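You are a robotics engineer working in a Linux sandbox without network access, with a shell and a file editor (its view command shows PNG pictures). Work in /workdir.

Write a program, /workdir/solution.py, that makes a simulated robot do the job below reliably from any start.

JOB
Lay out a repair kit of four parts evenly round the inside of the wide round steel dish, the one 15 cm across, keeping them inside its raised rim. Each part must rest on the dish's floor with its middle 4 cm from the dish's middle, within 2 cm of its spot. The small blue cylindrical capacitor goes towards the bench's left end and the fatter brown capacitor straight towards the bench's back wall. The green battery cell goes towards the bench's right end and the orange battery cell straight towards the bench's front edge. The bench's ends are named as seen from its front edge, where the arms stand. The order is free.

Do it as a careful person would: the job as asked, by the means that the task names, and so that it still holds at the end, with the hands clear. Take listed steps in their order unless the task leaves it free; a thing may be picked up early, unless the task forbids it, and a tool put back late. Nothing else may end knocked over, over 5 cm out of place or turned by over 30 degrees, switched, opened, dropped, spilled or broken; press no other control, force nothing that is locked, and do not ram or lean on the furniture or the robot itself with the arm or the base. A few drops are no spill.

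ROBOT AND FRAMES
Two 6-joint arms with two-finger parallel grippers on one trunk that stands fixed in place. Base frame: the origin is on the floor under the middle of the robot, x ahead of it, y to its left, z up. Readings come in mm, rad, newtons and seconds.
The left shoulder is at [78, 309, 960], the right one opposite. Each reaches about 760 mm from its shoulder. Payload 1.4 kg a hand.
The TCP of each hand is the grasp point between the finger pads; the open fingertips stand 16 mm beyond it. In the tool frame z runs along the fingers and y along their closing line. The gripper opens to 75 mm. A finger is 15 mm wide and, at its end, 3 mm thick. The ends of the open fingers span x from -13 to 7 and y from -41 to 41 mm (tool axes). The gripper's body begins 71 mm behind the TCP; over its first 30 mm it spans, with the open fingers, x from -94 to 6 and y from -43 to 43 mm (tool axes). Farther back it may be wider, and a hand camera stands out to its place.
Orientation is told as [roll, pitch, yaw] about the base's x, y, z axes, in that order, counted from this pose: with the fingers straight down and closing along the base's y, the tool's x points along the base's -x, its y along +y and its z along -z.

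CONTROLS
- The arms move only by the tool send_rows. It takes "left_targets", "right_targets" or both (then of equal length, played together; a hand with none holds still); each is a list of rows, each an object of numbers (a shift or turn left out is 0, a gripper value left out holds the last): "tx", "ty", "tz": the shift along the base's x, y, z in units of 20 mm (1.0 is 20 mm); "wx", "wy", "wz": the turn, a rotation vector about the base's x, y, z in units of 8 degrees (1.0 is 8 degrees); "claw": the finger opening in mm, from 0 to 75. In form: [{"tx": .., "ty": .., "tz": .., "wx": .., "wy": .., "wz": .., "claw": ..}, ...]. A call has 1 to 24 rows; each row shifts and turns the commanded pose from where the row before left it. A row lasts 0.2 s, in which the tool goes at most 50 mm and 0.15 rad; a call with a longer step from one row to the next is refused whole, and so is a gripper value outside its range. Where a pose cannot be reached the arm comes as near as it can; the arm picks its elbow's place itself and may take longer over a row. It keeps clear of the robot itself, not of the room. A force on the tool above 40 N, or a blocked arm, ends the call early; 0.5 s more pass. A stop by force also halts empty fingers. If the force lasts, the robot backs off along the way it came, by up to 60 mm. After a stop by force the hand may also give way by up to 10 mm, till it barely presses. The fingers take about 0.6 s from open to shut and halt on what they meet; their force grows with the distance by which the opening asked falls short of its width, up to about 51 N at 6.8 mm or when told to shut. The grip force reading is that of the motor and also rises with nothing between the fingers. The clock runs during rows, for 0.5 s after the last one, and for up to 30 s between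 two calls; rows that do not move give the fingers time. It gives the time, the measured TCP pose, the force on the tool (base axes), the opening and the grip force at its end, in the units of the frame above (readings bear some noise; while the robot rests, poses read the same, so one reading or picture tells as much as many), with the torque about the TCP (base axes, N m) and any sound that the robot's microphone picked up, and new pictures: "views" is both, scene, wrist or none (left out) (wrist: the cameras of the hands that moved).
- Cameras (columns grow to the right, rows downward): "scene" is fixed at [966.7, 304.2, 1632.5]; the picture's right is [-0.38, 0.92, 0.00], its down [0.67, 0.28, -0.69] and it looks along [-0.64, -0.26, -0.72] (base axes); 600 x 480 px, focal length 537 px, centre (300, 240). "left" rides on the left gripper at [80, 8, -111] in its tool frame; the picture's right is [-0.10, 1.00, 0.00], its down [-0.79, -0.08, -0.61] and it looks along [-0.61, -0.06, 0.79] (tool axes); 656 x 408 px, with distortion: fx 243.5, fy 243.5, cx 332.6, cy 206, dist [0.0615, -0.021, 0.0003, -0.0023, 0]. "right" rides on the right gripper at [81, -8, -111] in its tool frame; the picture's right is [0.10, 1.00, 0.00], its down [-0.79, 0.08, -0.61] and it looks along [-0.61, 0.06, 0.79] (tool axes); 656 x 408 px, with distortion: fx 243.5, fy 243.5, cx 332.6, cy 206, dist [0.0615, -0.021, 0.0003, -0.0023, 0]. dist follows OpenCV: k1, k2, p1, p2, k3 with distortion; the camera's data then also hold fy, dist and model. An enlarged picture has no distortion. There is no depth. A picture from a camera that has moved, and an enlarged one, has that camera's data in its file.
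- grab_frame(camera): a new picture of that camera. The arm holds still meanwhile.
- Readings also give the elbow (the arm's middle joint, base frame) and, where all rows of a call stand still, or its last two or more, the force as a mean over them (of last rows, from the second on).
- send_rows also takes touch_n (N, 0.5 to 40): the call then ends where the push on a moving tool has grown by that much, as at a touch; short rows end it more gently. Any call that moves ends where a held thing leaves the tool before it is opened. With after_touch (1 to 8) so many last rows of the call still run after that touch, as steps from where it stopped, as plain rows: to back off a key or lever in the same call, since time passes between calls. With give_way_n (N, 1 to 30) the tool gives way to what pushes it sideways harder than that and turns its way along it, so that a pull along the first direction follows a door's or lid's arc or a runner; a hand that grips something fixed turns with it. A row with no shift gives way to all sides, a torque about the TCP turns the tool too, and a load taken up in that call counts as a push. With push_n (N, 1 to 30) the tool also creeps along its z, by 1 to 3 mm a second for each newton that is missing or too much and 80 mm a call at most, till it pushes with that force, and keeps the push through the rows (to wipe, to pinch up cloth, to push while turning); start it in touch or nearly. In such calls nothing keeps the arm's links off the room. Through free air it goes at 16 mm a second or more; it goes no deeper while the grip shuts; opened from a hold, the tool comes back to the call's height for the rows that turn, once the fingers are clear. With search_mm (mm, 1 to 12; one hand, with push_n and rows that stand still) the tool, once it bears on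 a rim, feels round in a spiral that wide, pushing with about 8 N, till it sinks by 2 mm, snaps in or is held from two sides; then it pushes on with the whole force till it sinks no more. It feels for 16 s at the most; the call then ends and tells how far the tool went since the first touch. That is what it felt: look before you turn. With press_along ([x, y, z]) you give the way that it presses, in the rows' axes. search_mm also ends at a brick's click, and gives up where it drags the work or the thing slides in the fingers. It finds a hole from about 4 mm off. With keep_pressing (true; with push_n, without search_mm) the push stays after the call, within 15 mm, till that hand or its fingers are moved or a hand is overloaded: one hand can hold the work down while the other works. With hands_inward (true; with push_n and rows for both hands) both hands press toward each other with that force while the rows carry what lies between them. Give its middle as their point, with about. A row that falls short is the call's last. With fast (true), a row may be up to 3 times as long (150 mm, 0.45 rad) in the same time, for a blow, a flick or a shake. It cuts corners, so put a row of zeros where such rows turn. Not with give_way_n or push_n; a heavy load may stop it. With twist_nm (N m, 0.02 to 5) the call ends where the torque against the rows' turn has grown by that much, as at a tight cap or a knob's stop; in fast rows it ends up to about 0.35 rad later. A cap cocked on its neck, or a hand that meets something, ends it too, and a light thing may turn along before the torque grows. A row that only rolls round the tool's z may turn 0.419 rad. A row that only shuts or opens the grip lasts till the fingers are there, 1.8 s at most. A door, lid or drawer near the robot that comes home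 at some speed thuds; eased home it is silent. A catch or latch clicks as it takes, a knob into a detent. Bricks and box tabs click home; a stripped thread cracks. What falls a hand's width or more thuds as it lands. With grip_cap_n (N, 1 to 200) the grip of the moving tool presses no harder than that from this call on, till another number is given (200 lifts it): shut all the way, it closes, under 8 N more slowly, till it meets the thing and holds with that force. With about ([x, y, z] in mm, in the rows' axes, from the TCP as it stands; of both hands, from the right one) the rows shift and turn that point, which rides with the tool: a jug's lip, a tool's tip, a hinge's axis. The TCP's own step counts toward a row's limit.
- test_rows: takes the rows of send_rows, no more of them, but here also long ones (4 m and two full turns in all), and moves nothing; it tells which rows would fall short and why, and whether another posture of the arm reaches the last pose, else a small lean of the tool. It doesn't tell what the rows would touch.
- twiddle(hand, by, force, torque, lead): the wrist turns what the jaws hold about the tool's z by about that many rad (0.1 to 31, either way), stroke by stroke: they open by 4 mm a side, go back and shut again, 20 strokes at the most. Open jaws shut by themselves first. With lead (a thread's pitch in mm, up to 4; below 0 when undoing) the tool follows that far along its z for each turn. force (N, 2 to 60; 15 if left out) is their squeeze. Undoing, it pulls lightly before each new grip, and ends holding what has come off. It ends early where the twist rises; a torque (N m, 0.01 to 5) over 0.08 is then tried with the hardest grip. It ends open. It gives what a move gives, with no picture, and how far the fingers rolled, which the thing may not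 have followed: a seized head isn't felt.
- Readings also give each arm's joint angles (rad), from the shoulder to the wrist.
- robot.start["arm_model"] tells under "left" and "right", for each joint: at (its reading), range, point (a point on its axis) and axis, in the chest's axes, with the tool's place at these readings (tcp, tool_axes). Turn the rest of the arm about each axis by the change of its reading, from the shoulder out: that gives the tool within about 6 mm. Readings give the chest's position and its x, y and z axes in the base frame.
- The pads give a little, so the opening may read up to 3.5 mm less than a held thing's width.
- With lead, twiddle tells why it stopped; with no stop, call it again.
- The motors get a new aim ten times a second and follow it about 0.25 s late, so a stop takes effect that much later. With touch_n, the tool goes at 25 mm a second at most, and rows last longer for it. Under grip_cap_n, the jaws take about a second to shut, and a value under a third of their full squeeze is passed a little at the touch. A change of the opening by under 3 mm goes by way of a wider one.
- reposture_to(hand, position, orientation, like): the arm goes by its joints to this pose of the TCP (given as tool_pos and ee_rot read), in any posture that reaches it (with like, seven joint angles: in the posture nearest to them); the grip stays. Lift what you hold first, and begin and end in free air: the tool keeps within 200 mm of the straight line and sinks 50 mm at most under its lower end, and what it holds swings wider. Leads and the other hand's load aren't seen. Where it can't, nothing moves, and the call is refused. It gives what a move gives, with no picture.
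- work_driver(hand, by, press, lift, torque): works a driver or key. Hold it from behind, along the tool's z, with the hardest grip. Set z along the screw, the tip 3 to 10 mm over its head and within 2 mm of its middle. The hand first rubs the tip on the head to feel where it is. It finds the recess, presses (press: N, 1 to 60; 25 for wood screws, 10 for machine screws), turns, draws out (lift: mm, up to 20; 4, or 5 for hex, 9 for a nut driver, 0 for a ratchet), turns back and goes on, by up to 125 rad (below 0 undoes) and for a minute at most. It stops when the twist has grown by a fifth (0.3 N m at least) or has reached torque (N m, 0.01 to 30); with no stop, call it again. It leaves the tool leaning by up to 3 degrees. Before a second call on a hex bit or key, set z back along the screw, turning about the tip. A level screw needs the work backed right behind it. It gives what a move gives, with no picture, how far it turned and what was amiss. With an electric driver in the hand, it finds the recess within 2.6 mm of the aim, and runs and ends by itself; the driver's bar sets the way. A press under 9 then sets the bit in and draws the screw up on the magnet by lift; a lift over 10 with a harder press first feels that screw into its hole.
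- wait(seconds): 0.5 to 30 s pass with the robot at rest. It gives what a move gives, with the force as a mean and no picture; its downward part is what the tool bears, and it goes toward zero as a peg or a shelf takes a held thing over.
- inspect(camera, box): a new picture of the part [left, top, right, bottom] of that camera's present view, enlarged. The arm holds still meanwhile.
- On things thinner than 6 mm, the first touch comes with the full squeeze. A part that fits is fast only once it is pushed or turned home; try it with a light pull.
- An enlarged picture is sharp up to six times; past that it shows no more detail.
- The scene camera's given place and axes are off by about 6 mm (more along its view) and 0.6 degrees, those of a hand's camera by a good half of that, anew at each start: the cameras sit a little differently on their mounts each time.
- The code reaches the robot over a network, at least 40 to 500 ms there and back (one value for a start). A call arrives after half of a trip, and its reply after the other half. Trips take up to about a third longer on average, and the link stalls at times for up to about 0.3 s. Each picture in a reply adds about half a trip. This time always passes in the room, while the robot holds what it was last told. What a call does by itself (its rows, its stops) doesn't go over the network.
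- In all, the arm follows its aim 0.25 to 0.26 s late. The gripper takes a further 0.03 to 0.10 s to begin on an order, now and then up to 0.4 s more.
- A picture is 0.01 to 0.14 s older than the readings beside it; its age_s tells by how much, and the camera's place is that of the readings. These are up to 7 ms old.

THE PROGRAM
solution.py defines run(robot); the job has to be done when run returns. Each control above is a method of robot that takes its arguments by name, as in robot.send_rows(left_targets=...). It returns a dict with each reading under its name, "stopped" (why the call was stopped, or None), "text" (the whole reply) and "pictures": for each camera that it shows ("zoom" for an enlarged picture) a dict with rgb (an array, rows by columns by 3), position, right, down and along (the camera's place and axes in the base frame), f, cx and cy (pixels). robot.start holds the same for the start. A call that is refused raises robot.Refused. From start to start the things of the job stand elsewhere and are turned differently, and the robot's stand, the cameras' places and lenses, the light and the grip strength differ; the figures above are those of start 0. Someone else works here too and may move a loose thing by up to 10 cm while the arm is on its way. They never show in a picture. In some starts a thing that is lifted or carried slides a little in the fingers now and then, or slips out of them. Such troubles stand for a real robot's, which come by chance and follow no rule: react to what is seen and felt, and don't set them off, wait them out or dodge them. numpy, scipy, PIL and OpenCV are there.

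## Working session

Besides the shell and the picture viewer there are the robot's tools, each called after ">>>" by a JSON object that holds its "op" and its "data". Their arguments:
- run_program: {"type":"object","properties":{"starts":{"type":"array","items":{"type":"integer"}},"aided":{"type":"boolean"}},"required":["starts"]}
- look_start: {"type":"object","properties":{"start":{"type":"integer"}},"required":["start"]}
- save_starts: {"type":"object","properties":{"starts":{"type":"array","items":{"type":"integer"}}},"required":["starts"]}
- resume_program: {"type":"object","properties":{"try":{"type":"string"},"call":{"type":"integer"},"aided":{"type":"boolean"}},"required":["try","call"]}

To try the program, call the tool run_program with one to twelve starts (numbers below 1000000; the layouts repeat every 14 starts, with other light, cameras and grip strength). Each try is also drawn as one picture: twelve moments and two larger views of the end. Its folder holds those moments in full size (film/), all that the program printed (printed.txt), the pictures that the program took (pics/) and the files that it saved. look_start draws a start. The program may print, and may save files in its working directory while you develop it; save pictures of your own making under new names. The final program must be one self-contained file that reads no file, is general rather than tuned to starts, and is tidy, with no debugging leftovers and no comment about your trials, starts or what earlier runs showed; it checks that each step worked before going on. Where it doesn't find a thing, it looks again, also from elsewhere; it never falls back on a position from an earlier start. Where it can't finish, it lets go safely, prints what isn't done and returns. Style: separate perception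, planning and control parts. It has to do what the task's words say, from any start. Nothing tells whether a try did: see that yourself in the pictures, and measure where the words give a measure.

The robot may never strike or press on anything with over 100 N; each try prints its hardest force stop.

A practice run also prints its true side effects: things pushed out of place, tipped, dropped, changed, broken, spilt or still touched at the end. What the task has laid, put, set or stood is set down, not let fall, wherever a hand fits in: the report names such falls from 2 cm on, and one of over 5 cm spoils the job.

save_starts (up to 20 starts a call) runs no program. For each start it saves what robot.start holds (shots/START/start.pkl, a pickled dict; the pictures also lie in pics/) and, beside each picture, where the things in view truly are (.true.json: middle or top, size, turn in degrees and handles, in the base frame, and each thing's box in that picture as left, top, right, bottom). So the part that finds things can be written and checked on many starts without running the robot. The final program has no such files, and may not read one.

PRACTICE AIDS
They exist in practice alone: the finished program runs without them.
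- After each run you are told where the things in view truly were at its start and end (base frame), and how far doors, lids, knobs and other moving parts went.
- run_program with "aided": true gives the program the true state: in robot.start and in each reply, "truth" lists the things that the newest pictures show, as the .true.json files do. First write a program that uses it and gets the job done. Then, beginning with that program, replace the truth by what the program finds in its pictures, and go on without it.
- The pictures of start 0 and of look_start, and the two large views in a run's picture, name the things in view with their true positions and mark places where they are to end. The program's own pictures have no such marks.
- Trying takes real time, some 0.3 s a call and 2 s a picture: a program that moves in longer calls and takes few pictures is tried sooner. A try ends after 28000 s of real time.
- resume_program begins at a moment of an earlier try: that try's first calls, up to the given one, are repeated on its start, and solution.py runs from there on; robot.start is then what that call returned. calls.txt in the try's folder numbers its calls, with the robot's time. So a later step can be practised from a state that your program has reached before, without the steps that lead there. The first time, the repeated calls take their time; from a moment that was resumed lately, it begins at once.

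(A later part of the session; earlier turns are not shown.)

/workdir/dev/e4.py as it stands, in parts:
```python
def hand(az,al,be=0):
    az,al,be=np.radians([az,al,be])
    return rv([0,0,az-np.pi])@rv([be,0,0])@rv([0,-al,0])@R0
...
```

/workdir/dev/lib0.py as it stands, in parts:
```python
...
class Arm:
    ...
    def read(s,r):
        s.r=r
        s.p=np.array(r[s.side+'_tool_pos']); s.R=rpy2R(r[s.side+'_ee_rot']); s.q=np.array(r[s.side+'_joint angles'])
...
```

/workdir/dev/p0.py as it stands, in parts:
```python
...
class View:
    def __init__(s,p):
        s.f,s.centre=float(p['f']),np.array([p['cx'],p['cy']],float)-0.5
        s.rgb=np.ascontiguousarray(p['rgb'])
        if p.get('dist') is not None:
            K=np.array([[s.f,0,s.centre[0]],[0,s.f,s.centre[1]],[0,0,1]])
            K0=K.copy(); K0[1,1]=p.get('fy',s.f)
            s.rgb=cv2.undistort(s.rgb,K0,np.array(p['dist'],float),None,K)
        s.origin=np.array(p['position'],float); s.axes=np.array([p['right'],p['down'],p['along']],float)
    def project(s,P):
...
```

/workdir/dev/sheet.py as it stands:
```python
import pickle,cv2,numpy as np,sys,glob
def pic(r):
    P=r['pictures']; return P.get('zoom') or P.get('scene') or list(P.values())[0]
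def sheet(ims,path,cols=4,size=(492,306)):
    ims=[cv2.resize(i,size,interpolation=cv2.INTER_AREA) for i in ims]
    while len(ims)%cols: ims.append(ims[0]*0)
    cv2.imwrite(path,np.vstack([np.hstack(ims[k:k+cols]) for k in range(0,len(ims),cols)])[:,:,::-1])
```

View /workdir/dev/a.png

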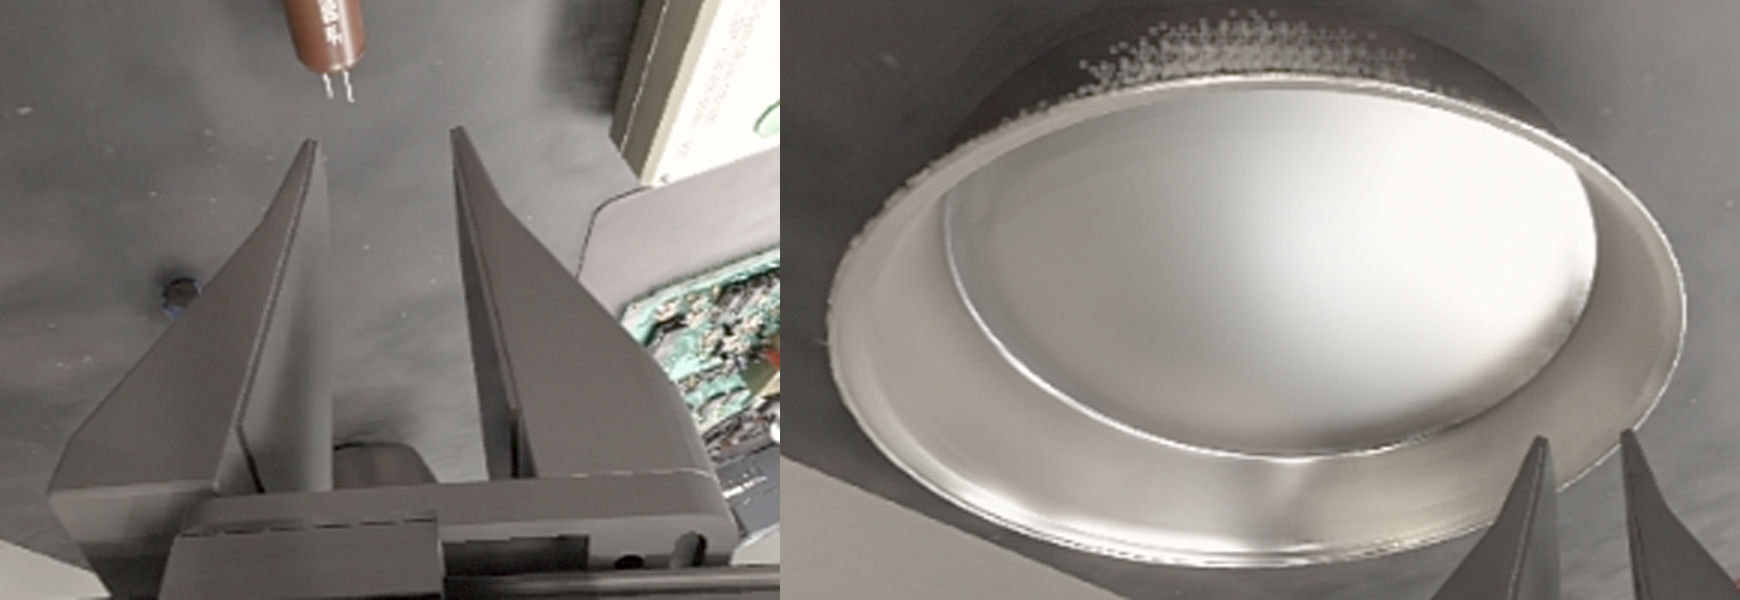

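```bash
mkdir -p /workdir/src; cd /workdir; cat > src/a_head.py <<'E'
"""Lays out a repair kit of four parts round the inside of the wide steel dish.

The scene camera gives a first survey. Each part is then picked up and set down
under the eye of the hand's own camera, and heights are found by a light touch.
Lengths are in mm, angles in rad unless a name says degrees.
"""
import copy
from dataclasses import dataclass, replace

import cv2
import numpy as np
from scipy.ndimage import map_coordinates
from scipy.optimize import least_squares
from scipy.spatial.transform import Rotation

UP = np.array([0.0, 0.0, 1.0])
FINGERS_DOWN = np.diag([-1.0, 1.0, -1.0])

# The bench top's likely height, how far off that may be, and the stretch of it that is searched.
BENCH_Z, BENCH_Z_SPREAD = 850.0, 40.0
WORK_X, WORK_Y = (280.0, 760.0), (-600.0, 600.0)

# The dish, told from the middle of its rim.
RIM_RADIUS, RIM_INNER_RADIUS, RIM_HEIGHT = 75.0, 70.0, 42.0
FLOOR_RADIUS, RING_DEPTH, FLOOR_DEPTH = 62.5, 28.0, 30.0
SPOT_RADIUS = 40.0


def turn(vector):
    """The rotation matrix (or stack of them) of a rotation vector."""
    return Rotation.from_rotvec(vector).as_matrix()


def turn_between(start, end):
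    """The rotation vector that takes one orientation to another."""
    return Rotation.from_matrix(end @ start.T).as_rotvec()


def unit(vector):
    return vector / np.maximum(np.linalg.norm(vector, axis=-1, keepdims=True), 1e-9)


def heading(angle):
    """The level unit vector at this angle from the base's x."""
    angle = np.asarray(angle, float)
    return np.stack([np.cos(angle), np.sin(angle), np.zeros_like(angle)], -1)


def wrap(angle):
    return (angle + np.pi) % (2 * np.pi) - np.pi


def grid(*axes):
    """All combinations of the given values, one to a row."""
    return np.stack(np.meshgrid(*axes, indexing="ij"), -1).reshape(-1, len(axes))


E
cat > src/b_view.py <<'E'
# ---------------------------------------------------------------------------
# Perception
# ---------------------------------------------------------------------------

class View:
    """A picture as an ideal pinhole camera placed in the base frame."""

    def __init__(self, picture):
        self.f = float(picture["f"])
        self.centre = np.array([picture["cx"], picture["cy"]], float) - 0.5
        self.rgb = np.ascontiguousarray(picture["rgb"])
        if picture.get("dist") is not None:
            ideal = np.array([[self.f, 0, self.centre[0]], [0, self.f, self.centre[1]], [0, 0, 1]])
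            real = ideal.copy()
            real[1, 1] = picture.get("fy", self.f)
            self.rgb = cv2.undistort(self.rgb, real, np.array(picture["dist"], float), None, ideal)
        self.size = np.array(self.rgb.shape[1::-1])
        self.origin = np.array(picture["position"], float)
        self.axes = np.array([picture["right"], picture["down"], picture["along"]], float)
        self.hidden = np.zeros(self.rgb.shape[:2], np.uint8)
        self.pivot = self.origin

    def turned(self, vector):
        """The same picture with the camera turned about its pivot, the TCP of its hand."""
        view, matrix = copy.copy(self), turn(vector)
        view.origin = self.pivot + matrix @ (self.origin - self.pivot)
        view.axes = self.axes @ matrix.T
        return view

    def depth(self, points):
        return (points - self.origin) @ self.axes[2]

    def project(self, points):
        local = (points - self.origin) @ self.axes.T
        return self.centre + self.f * local[..., :2] / np.maximum(local[..., 2:], 1.0)

    def rays(self, pixels):
        flat = (np.asarray(pixels, float) - self.centre) / self.f
        return flat @ self.axes[:2] + self.axes[2]

    def on_plane(self, pixels, z):
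        """Where the pixels' rays meet the level plane at this height."""
        rays = self.rays(pixels)
        return self.origin + rays * (z - self.origin[2]) / np.minimum(rays[..., 2:], -1e-3)

    def index(self, pixels):
        """Row and column of the nearest pixels, held inside the picture."""
        whole = np.clip(np.rint(pixels), 0, self.size - 1).astype(int)
        return whole[..., 1], whole[..., 0]

    def shows(self, pixels, margin=2):
        inside = np.all((pixels >= margin) & (pixels < self.size - margin), -1)
        return inside & (self.hidden[self.index(pixels)] == 0)

    def hide(self, points, margin=3):
        """Marks what the convex body with these corners covers as not to be trusted."""
        hull = cv2.convexHull(np.clip(self.project(points), -9000, 9000).astype(np.int32))
        cv2.fillConvexPoly(self.hidden, hull, 1)
        cv2.polylines(self.hidden, [hull], True, 1, 2 * margin)

    def grey(self, blur):
        """Brightness, scaled so that a step tells about as much in the dark as in the light."""
        grey = cv2.cvtColor(self.rgb, cv2.COLOR_RGB2GRAY).astype(np.float32)
        return np.log(cv2.GaussianBlur(grey, (0, 0), blur) + 30.0)


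def sample(image, pixels):
    return map_coordinates(image, [pixels[..., 1], pixels[..., 0]], order=1, mode="nearest")


E
cat > src/c_dish.py <<'E'
@dataclass
class DishFit:
    rim: np.ndarray      # the middle of the rim
    tilt: np.ndarray     # the turn of the camera that makes the dish level
    support: float       # the share of the visible rim that lies on an edge


EDGE_BINS = 8


def edge_responses(view, tolerance):
    """For each direction, how strongly a clean edge of it runs within tolerance of each pixel."""
    grey = view.grey(1.0)
    gx, gy = cv2.Sobel(grey, -1, 1, 0) / 8, cv2.Sobel(grey, -1, 0, 1) / 8
    strength, angle = np.tanh(np.hypot(gx, gy) / 0.04), np.arctan2(gy, gx)
    disc = cv2.getStructuringElement(cv2.MORPH_ELLIPSE, (2 * tolerance + 1,) * 2)
    maps = np.array([cv2.dilate(strength * np.cos(angle - k * np.pi / EDGE_BINS) ** 8, disc)
                     for k in range(EDGE_BINS)], np.float32)
    maps -= 0.7 * np.roll(maps, EDGE_BINS // 2, 0)
    maps[:, view.hidden > 0] = 0.25
    maps[:, [0, -1], :] = maps[:, :, [0, -1]] = 0.25
    return maps


def dish_outline(view, rims, count):
    """Pixels, outward normals and visibility of the rim (first) and of the ring round the floor."""
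    spokes = heading(np.linspace(0, 2 * np.pi, count, endpoint=False))
    rims = np.asarray(rims)[..., None, :]
    top, ring = rims + RIM_RADIUS * spokes, rims + FLOOR_RADIUS * spokes - RING_DEPTH * UP
    pixels = view.project(np.stack([top, ring], -3))
    along = np.roll(pixels, -1, -2) - np.roll(pixels, 1, -2)
    normals = unit(np.stack([-along[..., 1], along[..., 0]], -1))
    sight = view.origin - ring
    through = ring + sight * RING_DEPTH / np.maximum(sight[..., 2:], 1.0) - rims
    open_to_view = np.linalg.norm(through, axis=-1) < RIM_INNER_RADIUS - 2
    return pixels, normals, np.stack([np.ones_like(open_to_view), open_to_view], -2)


def score_dishes(view, responses, rims):
    scores = []
    for batch in np.array_split(rims, len(rims) // 4000 + 1):
        pixels, normals, visible = dish_outline(view, batch, 40)
        bins = np.rint(np.arctan2(normals[..., 1], normals[..., 0]) * EDGE_BINS / np.pi).astype(int)
        values = responses[(bins % EDGE_BINS, *view.index(pixels))]
        scores.append((values * visible).sum((1, 2)) / visible.sum((1, 2)))
    return np.concatenate(scores)


def refine_dish(view, rim, tilt, tilt_spread):
    """Pulls the dish's outline onto the nearest edges, freeing its place and the camera's tilt."""
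    grey = view.grey(0.8)
    state = np.r_[rim, tilt[:2]]

    def outline(values):
        return dish_outline(view.turned(np.r_[values[3:], 0.0]), values[:3], 120)

    pixel = view.f / np.linalg.norm(rim - view.origin)
    for reach in np.maximum(np.array([4.0, 3.0, 2.0, 1.5]) * pixel, 2.5):
        pixels, normals, visible = outline(state)
        steps = np.arange(-reach, reach + 0.01, 0.25)
        slopes = np.gradient(sample(grey, pixels[..., None, :] + steps[:, None] * normals[..., None, :]),
                             0.25, axis=-1)
        # The rim ends in a bright lip; the ring may be lighter or darker than the wall.
        slopes = np.stack([np.maximum(-slopes[0], 0.4 * slopes[0]), np.abs(slopes[1])])
        best = np.argmax(slopes * (1 - 0.5 * (steps / reach) ** 2), -1)
        edges = pixels + steps[best][..., None] * normals
        seen = visible & view.shows(pixels)
        clear = seen & (np.take_along_axis(slopes, best[..., None], -1)[..., 0] > 0.015)
        if seen[0].sum() < 50 or clear[0].sum() < 30:
            return None
        weights = clear * np.array([[1.0], [0.6]])

        def misses(values):
            return np.sum((outline(values)[0] - edges) * normals, -1)

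        state = least_squares(lambda values: np.r_[(misses(values) * weights).ravel(), values[3:] / tilt_spread],
                              state, loss="soft_l1", f_scale=0.5, x_scale=[1, 1, 1, 0.01, 0.01], max_nfev=15).x
    on_edge = clear & (np.abs(misses(state)) < max(0.9, 0.7 * pixel))
    support = (on_edge[0].sum() + 0.5 * on_edge[1].sum()) / (seen[0].sum() + 0.5 * seen[1].sum())
    return DishFit(state[:3], np.r_[state[3:], 0.0], support)


def find_dish(view, guess, spread, tilt_spread):
    """The best fit of the dish within spread (x, y, z) of the guess, or None."""
    pixel = view.f / np.linalg.norm(guess - view.origin)
    step = max(5.0, 3.0 / pixel)
    responses = edge_responses(view, int(np.clip(0.5 * step * pixel, 2, 6)))

    def span(half, pitch):
        return pitch * np.arange(-(half // pitch), half // pitch + 1)

    offsets = grid(span(spread[0], step), span(spread[1], step), span(spread[2], 1.6 * step))
    lean = span(tilt_spread, np.radians(3.5))
    starts = []
    for tilt in grid(lean, lean, [0.0]):
        tilted = view.turned(tilt)
        rims = view.pivot + turn(tilt) @ (guess - view.pivot) + offsets
        rims = rims[tilted.depth(rims) > 40]
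        if len(rims):
            scores = score_dishes(tilted, responses, rims)
            for _ in range(3):
                best = np.argmax(scores)
                starts.append((scores[best], rims[best], tilt))
                scores[np.linalg.norm((rims - rims[best])[:, :2], axis=1) < 25] = -1
    starts.sort(key=lambda start: -start[0])
    fits = [refine_dish(view, rim, tilt, max(tilt_spread, 1e-4)) for _, rim, tilt in starts[:4]]
    return max(filter(None, fits), key=lambda fit: fit.support, default=None)


E
cat > dev/load.py <<'E'
import glob,sys,pickle,time,json
sys.path.insert(0,'dev')
from sheet import *
exec(''.join(open(f).read() for f in sorted(glob.glob('src/*.py'))))
np.set_printoptions(suppress=True,linewidth=220,precision=1)
def rpy2R(r): return Rotation.from_euler('xyz',r).as_matrix()@FINGERS_DOWN
def draw_dish(v,fit,im=None):
    im=v.rgb.copy() if im is None else im
    if fit:
        px,n,vis=dish_outline(v.turned(fit.tilt),fit.rim,60)
        for p in px[vis]: cv2.circle(im,tuple(np.rint(p).astype(int).tolist()),2,(255,0,0),-1)
    return im
E
cat > dev/an4.py <<'E'
exec(open('dev/load.py').read())
ims=[]
def hv(r,side):
    v=View(pic(r)); p=np.array(r[side+'_tool_pos']); R=rpy2R(r[side+'_ee_rot']); v.pivot=p; o=r[side+'_opening']/2
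    for s in(-1,1): v.hide(p+np.array([[7,s*o,16],[7,s*(o+3),16],[-7,s*o,16],[7,s*(o+25),-60],[7,s*o,-60],[-90,s*o,-60],[-90,s*(o+25),-60]])@R.T,8)
    v.hide(p+grid([-94,10],[-65,65],[-100,-62])@R.T,8)
    return v,p,R
if __name__=='__main__':
  for s in (0,4,6,9,10):
    L=pickle.load(open(f'runs/005_start{s}/log.pkl','rb'))
    D=[np.array(t['centre']) for t in L[0][1]['truth'] if 'dish' in t['name']][0]+[0,0,21]
    for t,r in L:
        if t in('left dish','right dish'):
            side=t.split()[0]; v,p,R=hv(r,side)
            t0=time.time(); f=find_dish(v,D,(25,25,16),np.radians(7.1))
            print(s,side,f and (np.degrees(f.tilt[:2]),np.degrees(R.T@f.tilt),f.rim-D,round(f.support,2)),np.degrees(r[side+'_joint angles'])[[0,1,3,4,5,6]].round(0),round(time.time()-t0,1))
            ims.append(draw_dish(v,f))
  sheet(ims[1::4],'dev/a.png',cols=5,size=(394,245))
E
python3 dev/an4.py | sed 's/array//g; s/np.float64//g'
```

```text
0 left (([-0. , -1.1]), ([-0.8, -0.1,  0.7]), ([ 1.5, -1.8, -2.6]), (0.8)) [ 39.  54.  39.  49.  70. -47.] 1.2
0 left (([ 0.1, -1.2]), ([-0.9,  0. ,  0.7]), ([-0.7, -3. , -3.3]), (0.86)) [ 40.  58.  35.  52.  70. -47.] 1.1
0 left (([ 0.3, -1.5]), ([-0.2, -1.5,  0.2]), ([ 5.7, -0.3, -2.2]), (0.87)) [ 45.  54.  34.  67. 111.  41.] 1.1
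0 left (([ 0.4, -0.8]), ([-0.3, -0.8,  0.2]), ([ 5. , -1. , -1.3]), (0.95)) [ 45.  53.  43.  60. 111.  41.] 1.1
0 left (([ 1. , -0.3]), ([-0.8,  0.4,  0.4]), ([ 2.3, -6.1, -7.9]), (0.79)) [48. 53. 34. 64. 92.  3.] 1.0
0 left (([ 1.2, -1.7]), ([-1.8, -0.4,  0.9]), ([ 2.6, -3.2, -3.1]), (0.92)) [48. 53. 43. 58. 92.  3.] 1.1
0 left (([ 0.1, -0.9]), ([-0.7, -0.5,  0.3]), ([ 2.3,  1. , -1.3]), (0.91)) [47. 47. 40. 67. 91.  2.] 1.0
0 right (([-3. ,  0.5]), ([-0.6,  3. ,  0.1]), ([-5.4,  0.8,  2.4]), (0.84)) [ 19.  43.  51.  74.  66. -69.] 1.1
0 right (([-2.9,  0.5]), ([-0.5,  2.9,  0.2]), ([-6.4,  2.7,  3.2]), (0.9)) [ 20.  47.  48.  75.  66. -69.] 1.1
0 right (([-3. ,  0.7]), ([ 2.6,  0.7, -1.5]), ([0.1, 8.9, 2.9]), (0.87)) [ 23.  20.  90.  42. 101.  20.] 1.1
0 right (([-3.2,  1. ]), ([ 2.7,  1. , -1.6]), ([-0.3,  9.3,  2.5]), (0.93)) [ 23.  20.  94.  38. 101.  20.] 1.1
0 right (([-3.3,  0.2]), ([ 2. ,  2.5, -0.9]), ([-5.8,  7. ,  3.2]), (0.84)) [ 26.  19.  91.  47.  83. -17.] 1.1
0 right (([-4.9,  0.6]), ([ 2.8,  3.9, -1.4]), ([-4.9,  7.7,  0. ]), (0.87)) [ 26.  19.  93.  43.  83. -17.] 0.8
0 right (([-0.6,  1.9]), ([-1. ,  1.8,  0.3]), ([-5.6,  7.7, -3.2]), (0.83)) [ 25.  23.  75.  68.  84. -20.] 1.1
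4 left (([-0.7,  0.8]), ([ 0.7, -0.7, -0.4]), ([5.3, 7. , 3.6]), (0.86)) [ 23.  45.  48.  70.  67. -65.] 1.2
4 left (([-0.5,  0.8]), ([ 0.7, -0.5, -0.4]), ([5.6, 7.3, 4.7]), (0.88)) [ 23.  49.  45.  72.  67. -65.] 1.1
4 left (([-0.9, -1.9]), ([ 0.8, -1.9, -0.5]), ([-5.7,  5.1,  3.3]), (0.78)) [ 26.  25.  83.  45. 103.  23.] 1.1
4 left (([-1.7, -0.8]), ([ 1.5, -0.8, -0.8]), ([-4.9,  3.7,  2.9]), (0.81)) [ 26.  25.  87.  41. 103.  23.] 1.1
4 left (([ 0.3, -0.1]), ([-0.3,  0.2,  0.1]), ([-0.6,  5.4,  4.1]), (0.81)) [ 30.  24.  83.  48.  84. -14.] 1.1
4 left (([-0.9,  0.4]), ([ 0.8, -0.4, -0.4]), ([-1.2,  5.5,  4.6]), (0.84)) [ 30.  24.  87.  45.  84. -14.] 1.1
4 left (([-2.7,  0.2]), ([ 2. , -1.7, -0.5]), ([-1.6,  5.4,  4.5]), (0.9)) [ 28.  28.  67.  70.  86. -16.] 1.0
4 right (([-2.5,  0.1]), ([-0.4,  2.4, -0.5]), ([-1.1, 10. ,  8.8]), (0.87)) [ 37.  53.  39.  54.  69. -50.] 1.1
4 right (([-2.8, -0.1]), ([-0.2,  2.7, -0.6]), ([-0.8,  9.2,  9. ]), (0.86)) [ 37.  53.  46.  48.  69. -50.] 1.1
4 right (([-4.1,  2.6]), ([ 3.5,  2.6, -2. ]), ([5.6, 8.4, 0.3]), (0.8)) [ 42.  52.  37.  67. 109.  38.] 1.0
4 right (([-4.2,  1.9]), ([ 3.6,  1.9, -2. ]), ([6.2, 7.2, 5. ]), (0.84)) [ 42.  52.  45.  62. 109.  38.] 1.1
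4 right (([-3.9,  0.2]), ([ 2.4,  2.9, -1.2]), ([ 0.1,  6.6, -0.4]), (0.83)) [45. 51. 38. 65. 90.  0.] 1.0
4 right (([-4.4,  0.9]), ([ 2.3,  3.8, -1. ]), ([1.6, 9.1, 5.4]), (0.91)) [45. 51. 46. 59. 91.  0.] 1.1
4 right (([ 0.7, -6.8]), ([ 4. , -5.4, -1.6]), ([15.4, 10.9,  3.1]), (0.72)) [43. 46. 41. 70. 90. -1.] 1.0
6 left (([3.1, 1.4]), ([ 1.3,  3.1, -0.5]), ([ 1.3, -8.9,  6.5]), (0.81)) [ 34.  51.  37.  73.  69. -53.] 1.1
6 left (([3.4, 1.6]), ([ 1.5,  3.4, -0.6]), ([ 1.2, -9.4,  7.5]), (0.85)) [ 34.  51.  45.  68.  69. -53.] 1.1
6 left (([2.4, 0.3]), ([-2.1,  0.3,  1.2]), ([-0.1, -6.6,  6.5]), (0.8)) [ 40.  29.  77.  50. 108.  35.] 0.9
6 left (([2.9, 0.4]), ([-2.5,  0.5,  1.5]), ([-0.5, -6.6,  5.7]), (0.87)) [ 40.  29.  81.  46. 108.  35.] 1.1
6 left (([-1.1, -6. ]), ([-3.1, -5. ,  1.4]), ([  6.8, -15.7,   0.5]), (0.63)) [43. 28. 77. 50. 89. -1.] 1.1
6 left (([4.7, 1.1]), ([-2.3,  4.1,  1.1]), ([  0.1, -10.3,   3.2]), (0.83)) [43. 28. 80. 47. 89. -1.] 1.1
6 left (([2.7, 0.4]), ([-1.6,  2.2,  0.4]), ([ 1. , -6.4,  5.3]), (0.93)) [41. 32. 61. 72. 89. -4.] 1.0
6 right (([ 2.1, -1.9]), ([ 1.7, -2. , -0.8]), ([ 4.5,  1.6, -0.6]), (0.86)) [ 32.  50.  39.  77.  69. -56.] 1.1
6 right (([ 1.3, -1.4]), ([ 1.3, -1.3, -0.6]), ([ 3.3,  0.2, -0.2]), (0.78)) [ 32.  49.  46.  72.  69. -56.] 1.1
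6 right (([ 2.3, -2.7]), ([-2. , -2.7,  1.1]), ([ 6.7, -3.4, -0.9]), (0.79)) [ 37.  25.  83.  47. 107.  32.] 1.1
6 right (([ 1. , -1.2]), ([-0.9, -1.2,  0.5]), ([ 8.6, -0.4, -6.9]), (0.87)) [ 37.  25.  87.  43. 107.  32.] 1.1
6 right (([ 0.1, -1.6]), ([ 1. , -1.2, -0.4]), ([ 7.4,  0.6, -3.2]), (0.82)) [40. 24. 83. 48. 88. -4.] 1.0
6 right (([ 0.6, -1.6]), ([ 0.6, -1.6, -0.3]), ([ 8. ,  0.8, -3.1]), (0.77)) [40. 24. 86. 44. 88. -4.] 1.1
6 right (([ 6.1, -4.9]), ([-0.8, -7.8,  0.2]), ([10.5,  5.9, -1. ]), (0.63)) [39. 28. 67. 70. 88. -6.] 1.0
9 left (([0.8, 3.7]), ([ 3.2,  0.8, -1.8]), ([-3. , -5.9,  8.1]), (0.89)) [ 20.  51.  41.  57.  66. -68.] 1.1
9 left (([0.9, 3.6]), ([ 3.2,  1. , -1.7]), ([-2.5, -7.3,  7.3]), (0.9)) [ 20.  55.  37.  59.  66. -68.] 1.1
9 left (([0.7, 2.1]), ([-0.6,  2.1,  0.3]), ([-3. , -9.8,  6.1]), (0.85)) [ 23.  43.  52.  55. 101.  20.] 1.2
9 left (([0.8, 2.7]), ([-0.7,  2.7,  0.4]), ([-3.4, -9.1,  5.6]), (0.9)) [ 23.  44.  57.  51. 101.  20.] 1.1
9 left (([1.2, 2.9]), ([ 1. ,  2.9, -0.5]), ([ -5. , -11.2,   4.6]), (0.87)) [ 26.  43.  52.  60.  82. -17.] 1.0
9 left (([2.3, 2.6]), ([ 0.2,  3.5, -0.1]), ([ -4.1, -11.7,   3.8]), (0.84)) [ 26.  43.  57.  56.  82. -17.] 0.8
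9 left (([-4.3, -3.4]), ([ 0.5, -5.5, -0.4]), ([  7. , -16.8,   3.5]), (0.59)) [ 24.  43.  43.  73.  84. -20.] 0.6
9 right (([0.7, 1.3]), ([-0.8, -0.5,  1.1]), ([ 3.8, -6.7,  1.8]), (0.86)) [ 32.  55.  43.  35.  67. -55.] 0.8
9 right (([0.5, 1.4]), ([-1. , -0.4,  1.2]), ([ 4.1, -7. ,  2.8]), (0.92)) [ 32.  59.  37.  39.  68. -55.] 0.6
9 right (([ 1.4, -0.3]), ([-1.1, -0.3,  0.9]), ([-7.4, -1.1,  1.2]), (0.93)) [ 36.  53.  39.  50. 107.  32.] 0.6
9 right (([1.4, 0.5]), ([-1.1,  0.5,  0.9]), ([-8.2, -1. ,  2.8]), (0.87)) [ 36.  58.  34.  54. 107.  32.] 0.7
9 right (([1.3, 1.4]), ([-1.5,  0.1,  1.2]), ([-3.4, -5. ,  2.4]), (0.8)) [39. 54. 38. 52. 88. -5.] 0.6
9 right (([1.3, 0.9]), ([-1.3, -0.3,  0.9]), ([-4.2, -5.4,  3. ]), (0.91)) [39. 58. 32. 56. 87. -5.] 0.7
9 right (([1.4, 0.9]), ([-1.3, -0.3,  1. ]), ([-1.7, -9. ,  4.2]), (0.9)) [37. 47. 42. 55. 88. -7.] 0.6
10 left (([2.1, 2.4]), ([ 2.4,  2.1, -0.7]), ([  2.2, -12.3,  10.5]), (0.89)) [ 23.  55.  36.  54.  66. -64.] 0.6
10 left (([2.4, 2.3]), ([ 2.3,  2.3, -0.6]), ([  2.8, -12.1,  10.6]), (0.93)) [ 23.  56.  42.  49.  66. -64.] 0.6
10 left (([3.4, 2. ]), ([-2.9,  2. ,  1.8]), ([ 7.3, -3.7, -0.6]), (0.7)) [ 27.  49.  43.  57. 103.  23.] 0.7
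10 left (([0.7, 1.6]), ([-0.6,  1.6,  0.4]), ([ 5.6, -3.5,  4.1]), (0.8)) [ 27.  53.  40.  59. 103.  23.] 0.7
10 left (([2.2, 1.9]), ([-0.2,  3. ,  0.1]), ([  4.5, -11.7,   5.3]), (0.81)) [ 29.  49.  44.  60.  84. -14.] 0.6
10 left (([1.9, 1.5]), ([-0.3,  2.3,  0.1]), ([  5. , -11.8,   4.3]), (0.85)) [ 29.  52.  40.  62.  84. -14.] 0.6
10 left (([ 2.7, -0.4]), ([-2. ,  1.6,  1.1]), ([ 9.8, -9. ,  2.7]), (0.84)) [ 28.  45.  43.  66.  85. -16.] 0.6
10 right (([-1.9,  1.7]), ([-1.7,  1.8,  0.4]), ([ 0.8,  0.5, 13.1]), (0.88)) [ 28.  55.  41.  41.  66. -59.] 0.6
10 right (([-2.2,  1.3]), ([-1.5,  2.1,  0.1]), ([ 0.9,  2.1, 12.5]), (0.89)) [ 28.  59.  35.  45.  67. -59.] 0.8
10 right (([-1.5,  1.3]), ([ 1.3,  1.3, -0.9]), ([-2.3,  1.2, 10. ]), (0.8)) [ 32.  50.  45.  50. 106.  28.] 0.7
10 right (([-0.2,  0.5]), ([ 0.1,  0.5, -0.1]), ([-1.1,  2.9,  9.1]), (0.75)) [ 32.  55.  38.  54. 106.  28.] 0.6
10 right (([-3.1,  1.1]), ([ 1.2,  2.9, -0.9]), ([0.9, 4.2, 8.6]), (0.78)) [35. 50. 44. 52. 86. -9.] 0.8
10 right (([-2.3,  1.7]), ([ 0.3,  2.8, -0.3]), ([ 0.4,  3.7, 10.3]), (0.9)) [35. 54. 38. 56. 86. -9.] 0.7
10 right (([-2. ,  1.4]), ([ 0.3,  2.4, -0.4]), ([ 1.8, -0.3, 10.7]), (0.91)) [ 34.  45.  44.  58.  87. -11.] 0.8
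```

```bash
cd /workdir; cat > src/c_dish.py <<'E'
@dataclass
class DishFit:
    rim: np.ndarray      # the middle of the rim, once the camera is turned by tilt
    tilt: np.ndarray     # the turn of the camera that makes the dish level
    support: float       # the share of the visible outline that lies on an edge


EDGE_BINS = 8


def edge_responses(view, tolerance):
    """For each direction, how strongly a clean edge of it runs within tolerance of each pixel."""
    grey = view.grey(1.0)
    gx, gy = cv2.Sobel(grey, -1, 1, 0) / 8, cv2.Sobel(grey, -1, 0, 1) / 8
    strength, angle = np.tanh(np.hypot(gx, gy) / 0.04), np.arctan2(gy, gx)
    disc = cv2.getStructuringElement(cv2.MORPH_ELLIPSE, (2 * tolerance + 1,) * 2)
    maps = np.array([cv2.dilate(strength * np.cos(angle - k * np.pi / EDGE_BINS) ** 8, disc)
                     for k in range(EDGE_BINS)], np.float32)
    maps -= 0.7 * np.roll(maps, EDGE_BINS // 2, 0)
    maps[:, view.hidden > 0] = 0.25
    maps[:, [0, -1], :] = maps[:, :, [0, -1]] = 0.25
    return maps


def dish_outline(view, poses, count):
    """Pixels, outward normals and visibility of the rim (first) and of the ring round the floor.

    A pose is the rim's middle and the dish's apparent turn about x and y.
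    """
    middles = poses[..., None, :3]
    axes = np.swapaxes(turn(np.concatenate([poses[..., 3:], 0 * poses[..., :1]], -1)), -1, -2)
    spokes, normal = heading(np.linspace(0, 2 * np.pi, count, endpoint=False)) @ axes, axes[..., 2:, :]
    ring = middles + FLOOR_RADIUS * spokes - RING_DEPTH * normal
    pixels = view.project(np.stack([middles + RIM_RADIUS * spokes, ring], -3))
    along = np.roll(pixels, -1, -2) - np.roll(pixels, 1, -2)
    outward = unit(np.stack([-along[..., 1], along[..., 0]], -1))
    sight = view.origin - ring
    through = ring + sight * RING_DEPTH / np.maximum(np.sum(sight * normal, -1, keepdims=True), 1.0)
    open_to_view = np.linalg.norm(through - middles, axis=-1) < RIM_INNER_RADIUS - 2
    return pixels, outward, np.stack([np.ones_like(open_to_view), open_to_view], -2)


def best_dish_poses(view, responses, poses, count):
    """The poses whose outlines lie best on the picture's edges, the best first."""
    scores = []
    for batch in np.array_split(poses, len(poses) // 3000 + 1):
        pixels, outward, visible = dish_outline(view, batch, 40)
        bins = np.rint(np.arctan2(outward[..., 1], outward[..., 0]) * EDGE_BINS / np.pi).astype(int)
        values = responses[(bins % EDGE_BINS, *view.index(pixels))]
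        scores.append((values * visible).sum((1, 2)) / visible.sum((1, 2)))
    return poses[np.argsort(-np.concatenate(scores))[:count]]


def refine_dish(view, pose, tilt_spread):
    """Pulls the dish's outline onto the nearest edges."""
    grey = view.grey(0.8)
    scale = view.f / np.linalg.norm(pose[:3] - view.origin)
    for reach in np.maximum(np.array([3.5, 2.5, 2.0, 1.5]) * scale, 2.5):
        pixels, outward, visible = dish_outline(view, pose, 120)
        steps = np.arange(-reach, reach + 0.01, 0.25)
        profiles = sample(grey, pixels[..., None, :] + steps[:, None] * outward[..., None, :])
        slopes = np.gradient(profiles, 0.25, axis=-1)
        # The rim ends in a bright lip; the ring may be lighter or darker than the wall.
        slopes = np.stack([np.maximum(-slopes[0], 0.4 * slopes[0]), np.abs(slopes[1])])
        best = np.argmax(slopes * (1 - 0.5 * (steps / reach) ** 2), -1)
        edges = pixels + steps[best][..., None] * outward
        seen = visible & view.shows(pixels)
        clear = seen & (np.take_along_axis(slopes, best[..., None], -1)[..., 0] > 0.015)
        if seen[0].sum() < 50 or clear[0].sum() < 30:
            return None
        weights = clear * np.array([[1.0], [0.6]])

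        def misses(values):
            return np.sum((dish_outline(view, values, 120)[0] - edges) * outward, -1)

        pose = least_squares(lambda values: np.r_[(misses(values) * weights).ravel(), values[3:] / tilt_spread],
                             pose, loss="soft_l1", f_scale=0.5, x_scale=[1, 1, 1, 0.01, 0.01], max_nfev=15).x
    on_edge = clear & (np.abs(misses(pose)) < max(0.9, 0.7 * scale))
    support = (on_edge[0].sum() + 0.5 * on_edge[1].sum()) / (seen[0].sum() + 0.5 * seen[1].sum())
    tilt = -np.r_[pose[3:], 0.0]
    return DishFit(view.pivot + turn(tilt) @ (pose[:3] - view.pivot), tilt, support)


def find_dish(view, guess, spread, tilt_spread):
    """The best fit of the dish within spread (x, y, z) of the guess, or None."""
    scale = view.f / np.linalg.norm(guess - view.origin)
    step = max(5.0, 3.0 / scale)
    pitch = np.array([step, step, 1.6 * step, np.radians(4), np.radians(4)])
    limits = np.r_[spread, tilt_spread, tilt_spread]
    middle = np.r_[guess, 0.0, 0.0]
    poses = middle + grid(*[p * np.arange(-(half // p), half // p + 1) for p, half in zip(pitch, limits)])
    poses = poses[(view.depth(poses[:, :3]) > 40) & view.shows(view.project(poses[:, :3]), margin=-60)]
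    if not len(poses):
        return None
    tolerance = int(np.clip(0.5 * step * scale, 2, 5))
    poses = best_dish_poses(view, edge_responses(view, tolerance), poses, 150)
    responses, random = edge_responses(view, (tolerance + 1) // 2), np.random.default_rng(0)
    for width, keep in ((0.5, 80), (0.4, 50), (0.3, 30), (0.2, 20), (0.15, 12)):
        trials = np.repeat(poses, 4000 // len(poses), 0)
        trials = np.clip(trials + width * pitch * random.normal(size=trials.shape), middle - limits, middle + limits)
        poses = best_dish_poses(view, responses, np.vstack([poses, trials]), keep)
    fits = [refine_dish(view, pose, max(tilt_spread, 1e-4)) for pose in poses[::4]]
    return max(filter(None, fits), key=lambda fit: fit.support, default=None)


E
sed -i 's/px,n,vis=dish_outline(v.turned(fit.tilt),fit.rim,60)/px,n,vis=dish_outline(v.turned(fit.tilt),np.r_[fit.rim,0,0],60)/' dev/load.py
cat > dev/an4.py <<'E'
exec(open('dev/load.py').read())
ims=[]
def hv(r,side):
    v=View(pic(r)); p=np.array(r[side+'_tool_pos']); R=rpy2R(r[side+'_ee_rot']); v.pivot=p; o=r[side+'_opening']/2
    for s in(-1,1): v.hide(p+np.array([[7,s*o,16],[7,s*(o+3),16],[-7,s*o,16],[7,s*(o+25),-60],[7,s*o,-60],[-90,s*o,-60],[-90,s*(o+25),-60]])@R.T,8)
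    v.hide(p+grid([-94,10],[-65,65],[-100,-62])@R.T,8)
    return v,p,R
if __name__=='__main__':
  for s in (0,4,6,9,10):
    L=pickle.load(open(f'runs/005_start{s}/log.pkl','rb'))
    D=[np.array(t['centre']) for t in L[0][1]['truth'] if 'dish' in t['name']][0]+[0,0,21]
    for side in('left','right'):
      o=[]
      for t,r in L:
        if t==side+' dish':
            v,p,R=hv(r,side)
            t0=time.time(); f=find_dish(v,D,(30,30,20),np.radians(8.1))
            o.append('%.1f,%.1f|%.0f,%.0f,%.0f|%.2f'%(*np.degrees(f.tilt[:2]),*(f.rim-D),f.support))
            ims.append((f.support,draw_dish(v,f)))
      print(s,side,'  '.join(o),round(time.time()-t0,1))
  ims.sort(key=lambda a:a[0])
  sheet([i for s,i in ims[:6]],'dev/a.png',cols=3,size=(656,408))
E
python3 dev/an4.py
cat > dev/an5.py <<'E'
exec(open('dev/load.py').read())
for s in range(20):
    d=pickle.load(open(f'shots/{s}/start.pkl','rb'))
    D=[np.array(t['centre']) for t in json.load(open(f'shots/{s}/pics/000_scene.true.json'))['things'] if 'dish' in t['name']][0]+[0,0,21]
    v=View(d['pictures']['scene']); t0=time.time()
    f=find_dish(v,np.array([520,0,892.]),(240,450,40),0)
    print(s,f.rim-D,round(f.support,2),round(time.time()-t0,1),end=' | ')
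E
python3 dev/an5.py
```

```text
0 left -0.2,-1.0|1,-2,-3|0.81  0.1,-1.2|-1,-3,-3|0.86  0.2,-2.8|8,-0,-2|0.81  0.4,-0.8|5,-1,-1|0.95  1.7,-1.2|3,-4,-7|0.76  0.1,-1.3|1,-2,-1|0.88  -0.0,-1.3|3,1,-1|0.88 1.2
0 right -3.0,0.5|-5,1,3|0.86  -2.9,0.5|-6,3,3|0.91  -3.0,0.7|0,9,3|0.88  -3.2,1.0|-0,9,3|0.93  -3.4,0.2|-6,7,3|0.82  -3.5,0.2|-6,7,3|0.85  -2.8,0.2|-5,3,3|0.94 1.3
4 left -0.6,0.8|5,7,4|0.86  -1.4,1.0|6,7,4|0.82  -1.9,-0.9|-8,4,4|0.91  -1.1,-1.4|-6,4,4|0.79  -0.4,0.0|-1,5,5|0.77  -1.1,0.4|-1,6,5|0.87  -1.2,-0.6|-1,8,7|0.90 1.1
4 right -2.4,0.1|-1,10,9|0.87  -2.8,-0.1|-1,9,9|0.87  -3.8,1.3|5,5,4|0.71  -4.1,1.9|6,7,5|0.82  -2.3,-0.1|-1,7,2|0.83  0.9,-4.6|4,11,2|0.65  0.3,-6.8|14,9,5|0.65 1.9
6 left 3.5,1.7|1,-9,7|0.85  3.4,1.6|1,-9,8|0.85  4.5,1.1|1,-7,1|0.73  2.9,0.4|-1,-7,6|0.90  -1.1,-6.2|7,-15,1|0.56  4.8,1.0|0,-10,3|0.85  2.4,0.3|1,-7,6|0.93 1.1
6 right 3.4,-1.4|4,4,0|0.77  1.3,-1.5|3,0,-0|0.81  -1.3,-2.6|10,-6,-8|0.67  1.7,-2.3|7,-3,-3|0.77  0.2,-1.5|7,1,-3|0.84  1.2,-2.9|8,1,-2|0.74  2.1,-1.8|5,-1,0|0.89 1.9
9 left 0.8,3.7|-3,-6,8|0.89  0.9,3.6|-2,-7,7|0.90  0.7,2.1|-3,-10,6|0.85  0.8,2.7|-3,-9,6|0.91  1.3,2.8|-5,-11,5|0.85  1.4,2.9|-5,-11,6|0.84  -2.5,-4.2|7,-13,6|0.55 1.6
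9 right 0.7,1.3|4,-7,2|0.86  0.6,1.5|4,-7,3|0.91  1.3,-0.4|-7,-1,1|0.92  1.4,0.5|-8,-1,3|0.87  1.2,1.0|-4,-5,4|0.91  1.3,0.8|-4,-5,3|0.91  1.4,1.0|-2,-9,4|0.89 1.4
10 left 2.2,2.5|2,-12,11|0.88  1.5,1.2|2,-13,8|0.67  1.8,0.6|7,-2,6|0.74  1.7,1.2|5,-3,5|0.89  2.2,2.0|5,-12,5|0.82  2.0,1.5|5,-12,4|0.87  2.4,-0.6|10,-9,3|0.81 1.4
10 right -1.9,1.7|1,1,13|0.88  -2.0,1.3|1,2,13|0.89  -1.6,1.5|-2,1,10|0.82  -1.5,0.3|-1,2,9|0.78  -2.1,1.7|-1,3,11|0.87  0.9,-0.0|3,6,7|0.67  -2.0,1.3|2,-0,11|0.90 1.4
0 [ 0.3 -2.9 12.9] 0.96 4.3 | 1 [-2.8 13.6 -1.8] 0.98 4.5 | 2 [ 2.4 10.4  4.3] 0.95 5.3 | 3 [ 8.2 17.6 12.3] 0.95 4.3 | 4 [ 2.   8.8 18.6] 0.94 4.7 | 5 [ 0.9  2.1 12.3] 0.94 4.3 | 6 [-0.2  7.8  6.6] 0.97 4.5 | 7 [12.   3.4 -4.1] 0.94 4.3 | 8 [16.3 -3.2 20.8] 0.89 5.5 | 9 [ 7.3 -0.8  0.6] 0.94 5.9 | 10 [-1.3  3.1 -6.2] 0.98 6.1 | 11 [17.3 11.   9.7] 0.89 3.7 | 12 [-10.4   2.3  -3.8] 0.94 5.2 | 13 [ 12.2 -13.8  15.5] 0.92 5.1 | 14 [ 1.7  5.2 20.8] 0.95 4.1 | 15 [ 4.1  5.9 18.7] 0.95 4.5 | 16 [ 3.6 -2.7  2.8] 0.88 4.6 | 17 [7.3 5.3 9.5] 0.97 5.2 | 18 [ 2.6 11.9  7.6] 0.96 4.6 | 19 [4.8 5.5 7.2] 0.85 4.4 | 
```

View /workdir/dev/a.png

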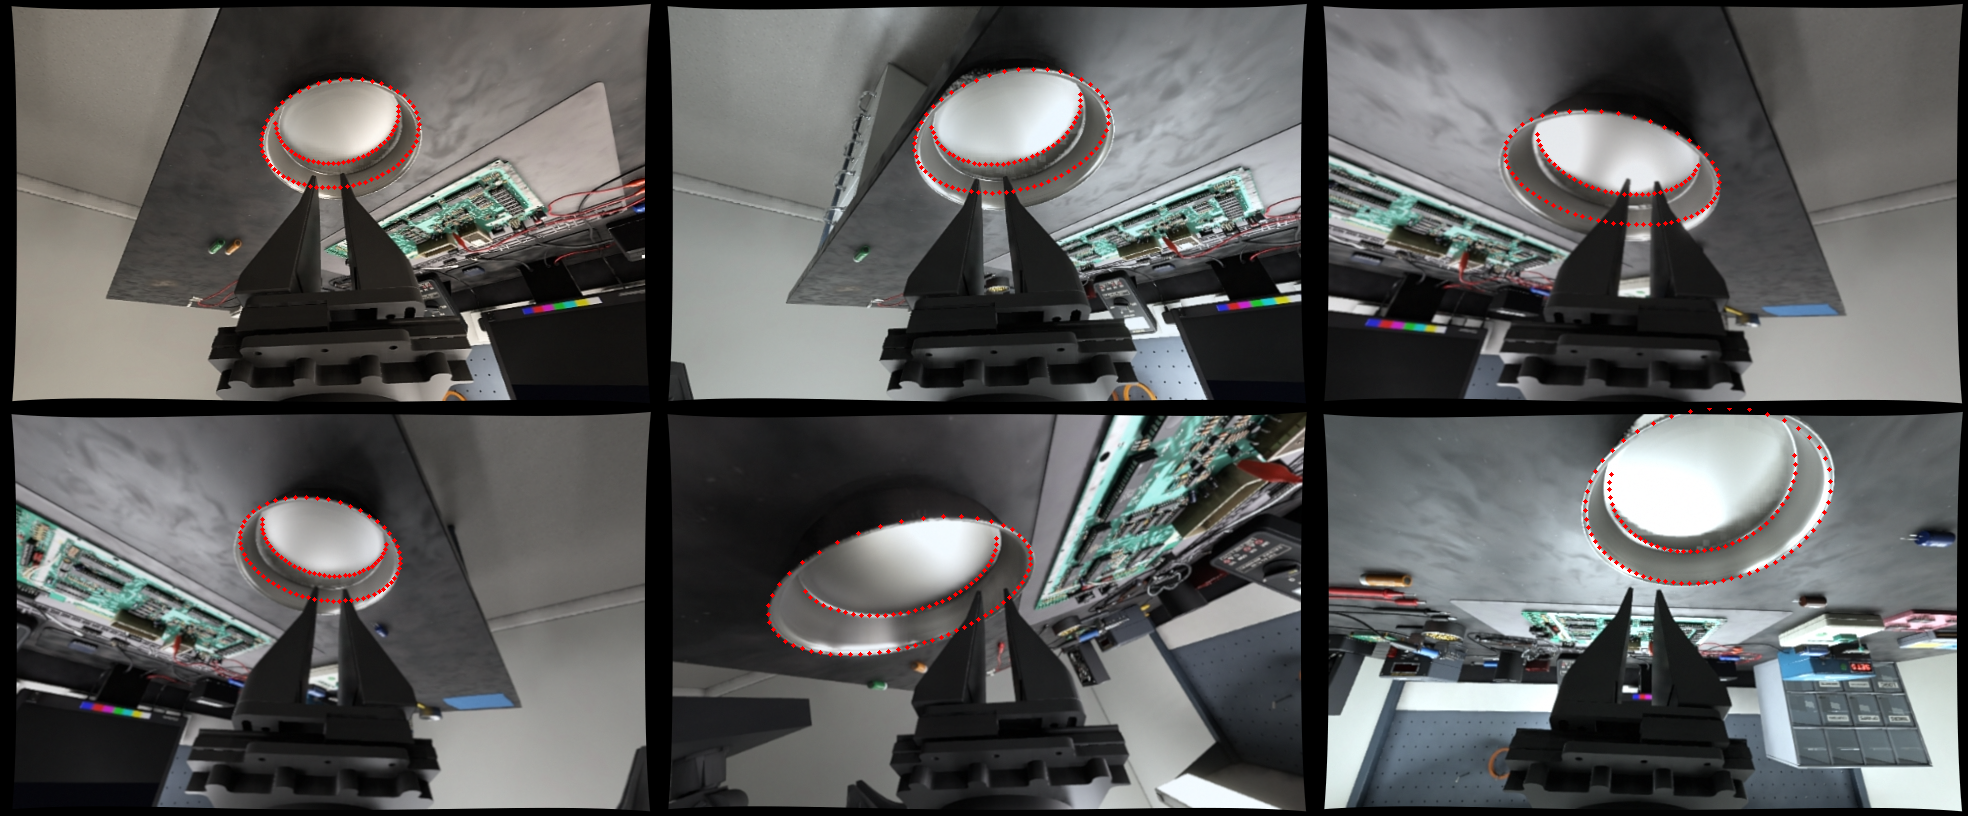

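```bash
cd /workdir; python3 - <<'E'
import re
s=open('src/b_view.py').read()
s=s.replace('''        self.rgb = np.ascontiguousarray(picture["rgb"])
        if picture.get("dist") is not None:
            ideal = np.array([[self.f, 0, self.centre[0]], [0, self.f, self.centre[1]], [0, 0, 1]])
            real = ideal.copy()
            real[1, 1] = picture.get("fy", self.f)
            self.rgb = cv2.undistort(self.rgb, real, np.array(picture["dist"], float), None, ideal)
        self.size = np.array(self.rgb.shape[1::-1])
''','''        self.rgb = np.ascontiguousarray(picture["rgb"])
        self.size = np.array(self.rgb.shape[1::-1])
        self.hidden = np.zeros(self.rgb.shape[:2], np.uint8)
        if picture.get("dist") is not None:
            ideal = np.array([[self.f, 0, self.centre[0]], [0, self.f, self.centre[1]], [0, 0, 1]])
            real = ideal.copy()
            real[1, 1] = picture.get("fy", self.f)
            source = cv2.initUndistortRectifyMap(real, np.array(picture["dist"], float), None, ideal,
                                                 self.size.tolist(), cv2.CV_32FC1)
            self.rgb = cv2.remap(self.rgb, *source, cv2.INTER_CUBIC, borderMode=cv2.BORDER_REPLICATE)
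            self.hidden = cv2.remap(self.hidden, *source, cv2.INTER_NEAREST, borderValue=1)
''').replace('''        self.hidden = np.zeros(self.rgb.shape[:2], np.uint8)
        self.pivot''','''        self.pivot''')
s=s.replace('''    def grey(self, blur):
        """Brightness, scaled so that a step tells about as much in the dark as in the light."""
        grey = cv2.cvtColor(self.rgb, cv2.COLOR_RGB2GRAY).astype(np.float32)
        return np.log(cv2.GaussianBlur(grey, (0, 0), blur) + 30.0)
''','''    def detail(self, fine=0.7, coarse=2.5):
        """Brightness without its slow changes, so that sharp edges count and soft highlights don't."""
        grey = np.log(cv2.cvtColor(self.rgb, cv2.COLOR_RGB2GRAY).astype(np.float32) + 50.0)
        return cv2.GaussianBlur(grey, (0, 0), fine) - cv2.GaussianBlur(grey, (0, 0), coarse)
''')
open('src/b_view.py','w').write(s)
s=open('src/c_dish.py').read()
s=s.replace('view.grey(1.0)','view.detail()').replace('view.grey(0.8)','view.detail()').replace('/ 0.04)','/ 0.025)').replace('> 0.015)','> 0.008)')
open('src/c_dish.py','w').write(s)
E
python3 dev/an4.py
```

```text
0 left 0.1,-1.1|1,-2,-3|0.88  0.2,-1.2|-1,-3,-3|0.91  0.3,-1.9|6,-0,-3|0.71  0.4,-0.9|5,-1,-2|0.90  0.8,-1.9|3,-3,-4|0.86  0.0,-1.5|2,-2,-1|0.82  0.4,-2.3|5,1,-2|0.82 2.0
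0 right -2.9,0.5|-6,1,2|0.86  -2.9,0.6|-6,3,3|0.92  -3.2,0.8|0,9,2|0.90  -3.1,1.0|-0,9,2|0.88  -4.8,0.4|-5,8,0|0.84  -4.3,-0.3|-5,7,1|0.83  -2.8,0.5|-5,3,2|0.93 1.4
4 left -0.7,0.7|5,7,3|0.94  -0.5,0.8|5,7,5|0.96  -1.9,-1.2|-6,1,1|0.83  -1.0,-1.3|-6,3,2|0.85  -0.1,-0.6|-0,5,4|0.91  -0.2,-0.2|-0,5,3|0.92  -1.3,-0.9|-0,7,6|0.79 1.3
4 right -2.6,0.1|-1,10,9|0.90  -2.8,-0.0|-1,9,9|0.86  -3.9,-0.1|6,5,4|0.81  -4.3,1.7|7,7,4|0.83  -3.3,-1.1|1,7,1|0.88  -4.1,0.3|2,9,6|0.91  -2.2,0.7|3,3,8|0.89 2.0
6 left 3.3,1.6|1,-9,6|0.84  3.4,1.5|1,-10,7|0.90  3.5,-0.4|1,-6,4|0.81  3.0,0.5|-0,-7,5|0.86  3.4,0.4|-0,-10,6|0.72  4.5,0.5|0,-10,4|0.85  2.9,-0.7|3,-7,5|0.77 1.1
6 right 1.3,-1.4|4,1,-1|0.87  2.4,-1.9|4,2,-0|0.81  1.1,-3.2|8,-4,-4|0.80  1.2,-2.2|7,-3,-4|0.82  1.9,-2.0|8,4,-3|0.81  1.1,-2.6|8,1,-2|0.81  2.0,-3.0|8,-1,-0|0.80 1.9
9 left 0.9,3.7|-3,-6,8|0.85  0.8,3.5|-3,-8,7|0.91  1.8,2.1|-2,-10,3|0.83  1.5,2.3|-2,-10,3|0.83  2.3,2.5|-4,-12,2|0.88  2.0,2.5|-4,-12,4|0.85  1.5,1.7|-1,-8,3|0.87 1.9
9 right 0.6,1.3|4,-7,2|0.93  0.5,1.5|4,-7,3|0.93  -1.1,-2.8|1,-5,-3|0.68  0.7,-0.5|-7,-1,0|0.88  1.2,0.9|-4,-5,4|0.82  1.3,0.6|-4,-5,3|0.83  0.3,0.3|0,-9,2|0.86 1.0
10 left 2.2,2.5|2,-12,10|0.95  2.4,2.2|3,-12,10|0.83  0.9,-0.0|9,-6,4|0.81  2.6,0.5|6,-3,2|0.81  2.5,0.4|6,-12,4|0.88  3.2,1.3|6,-13,2|0.85  2.8,0.6|8,-9,3|0.83 2.0
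10 right -2.0,1.7|1,1,13|0.95  -2.2,1.6|1,2,13|0.93  -1.6,1.5|-0,4,8|0.72  -1.8,1.6|-2,2,10|0.86  -2.2,1.5|-0,3,11|0.86  -2.2,1.5|1,4,10|0.90  -2.7,0.3|4,0,8|0.87 2.0
```

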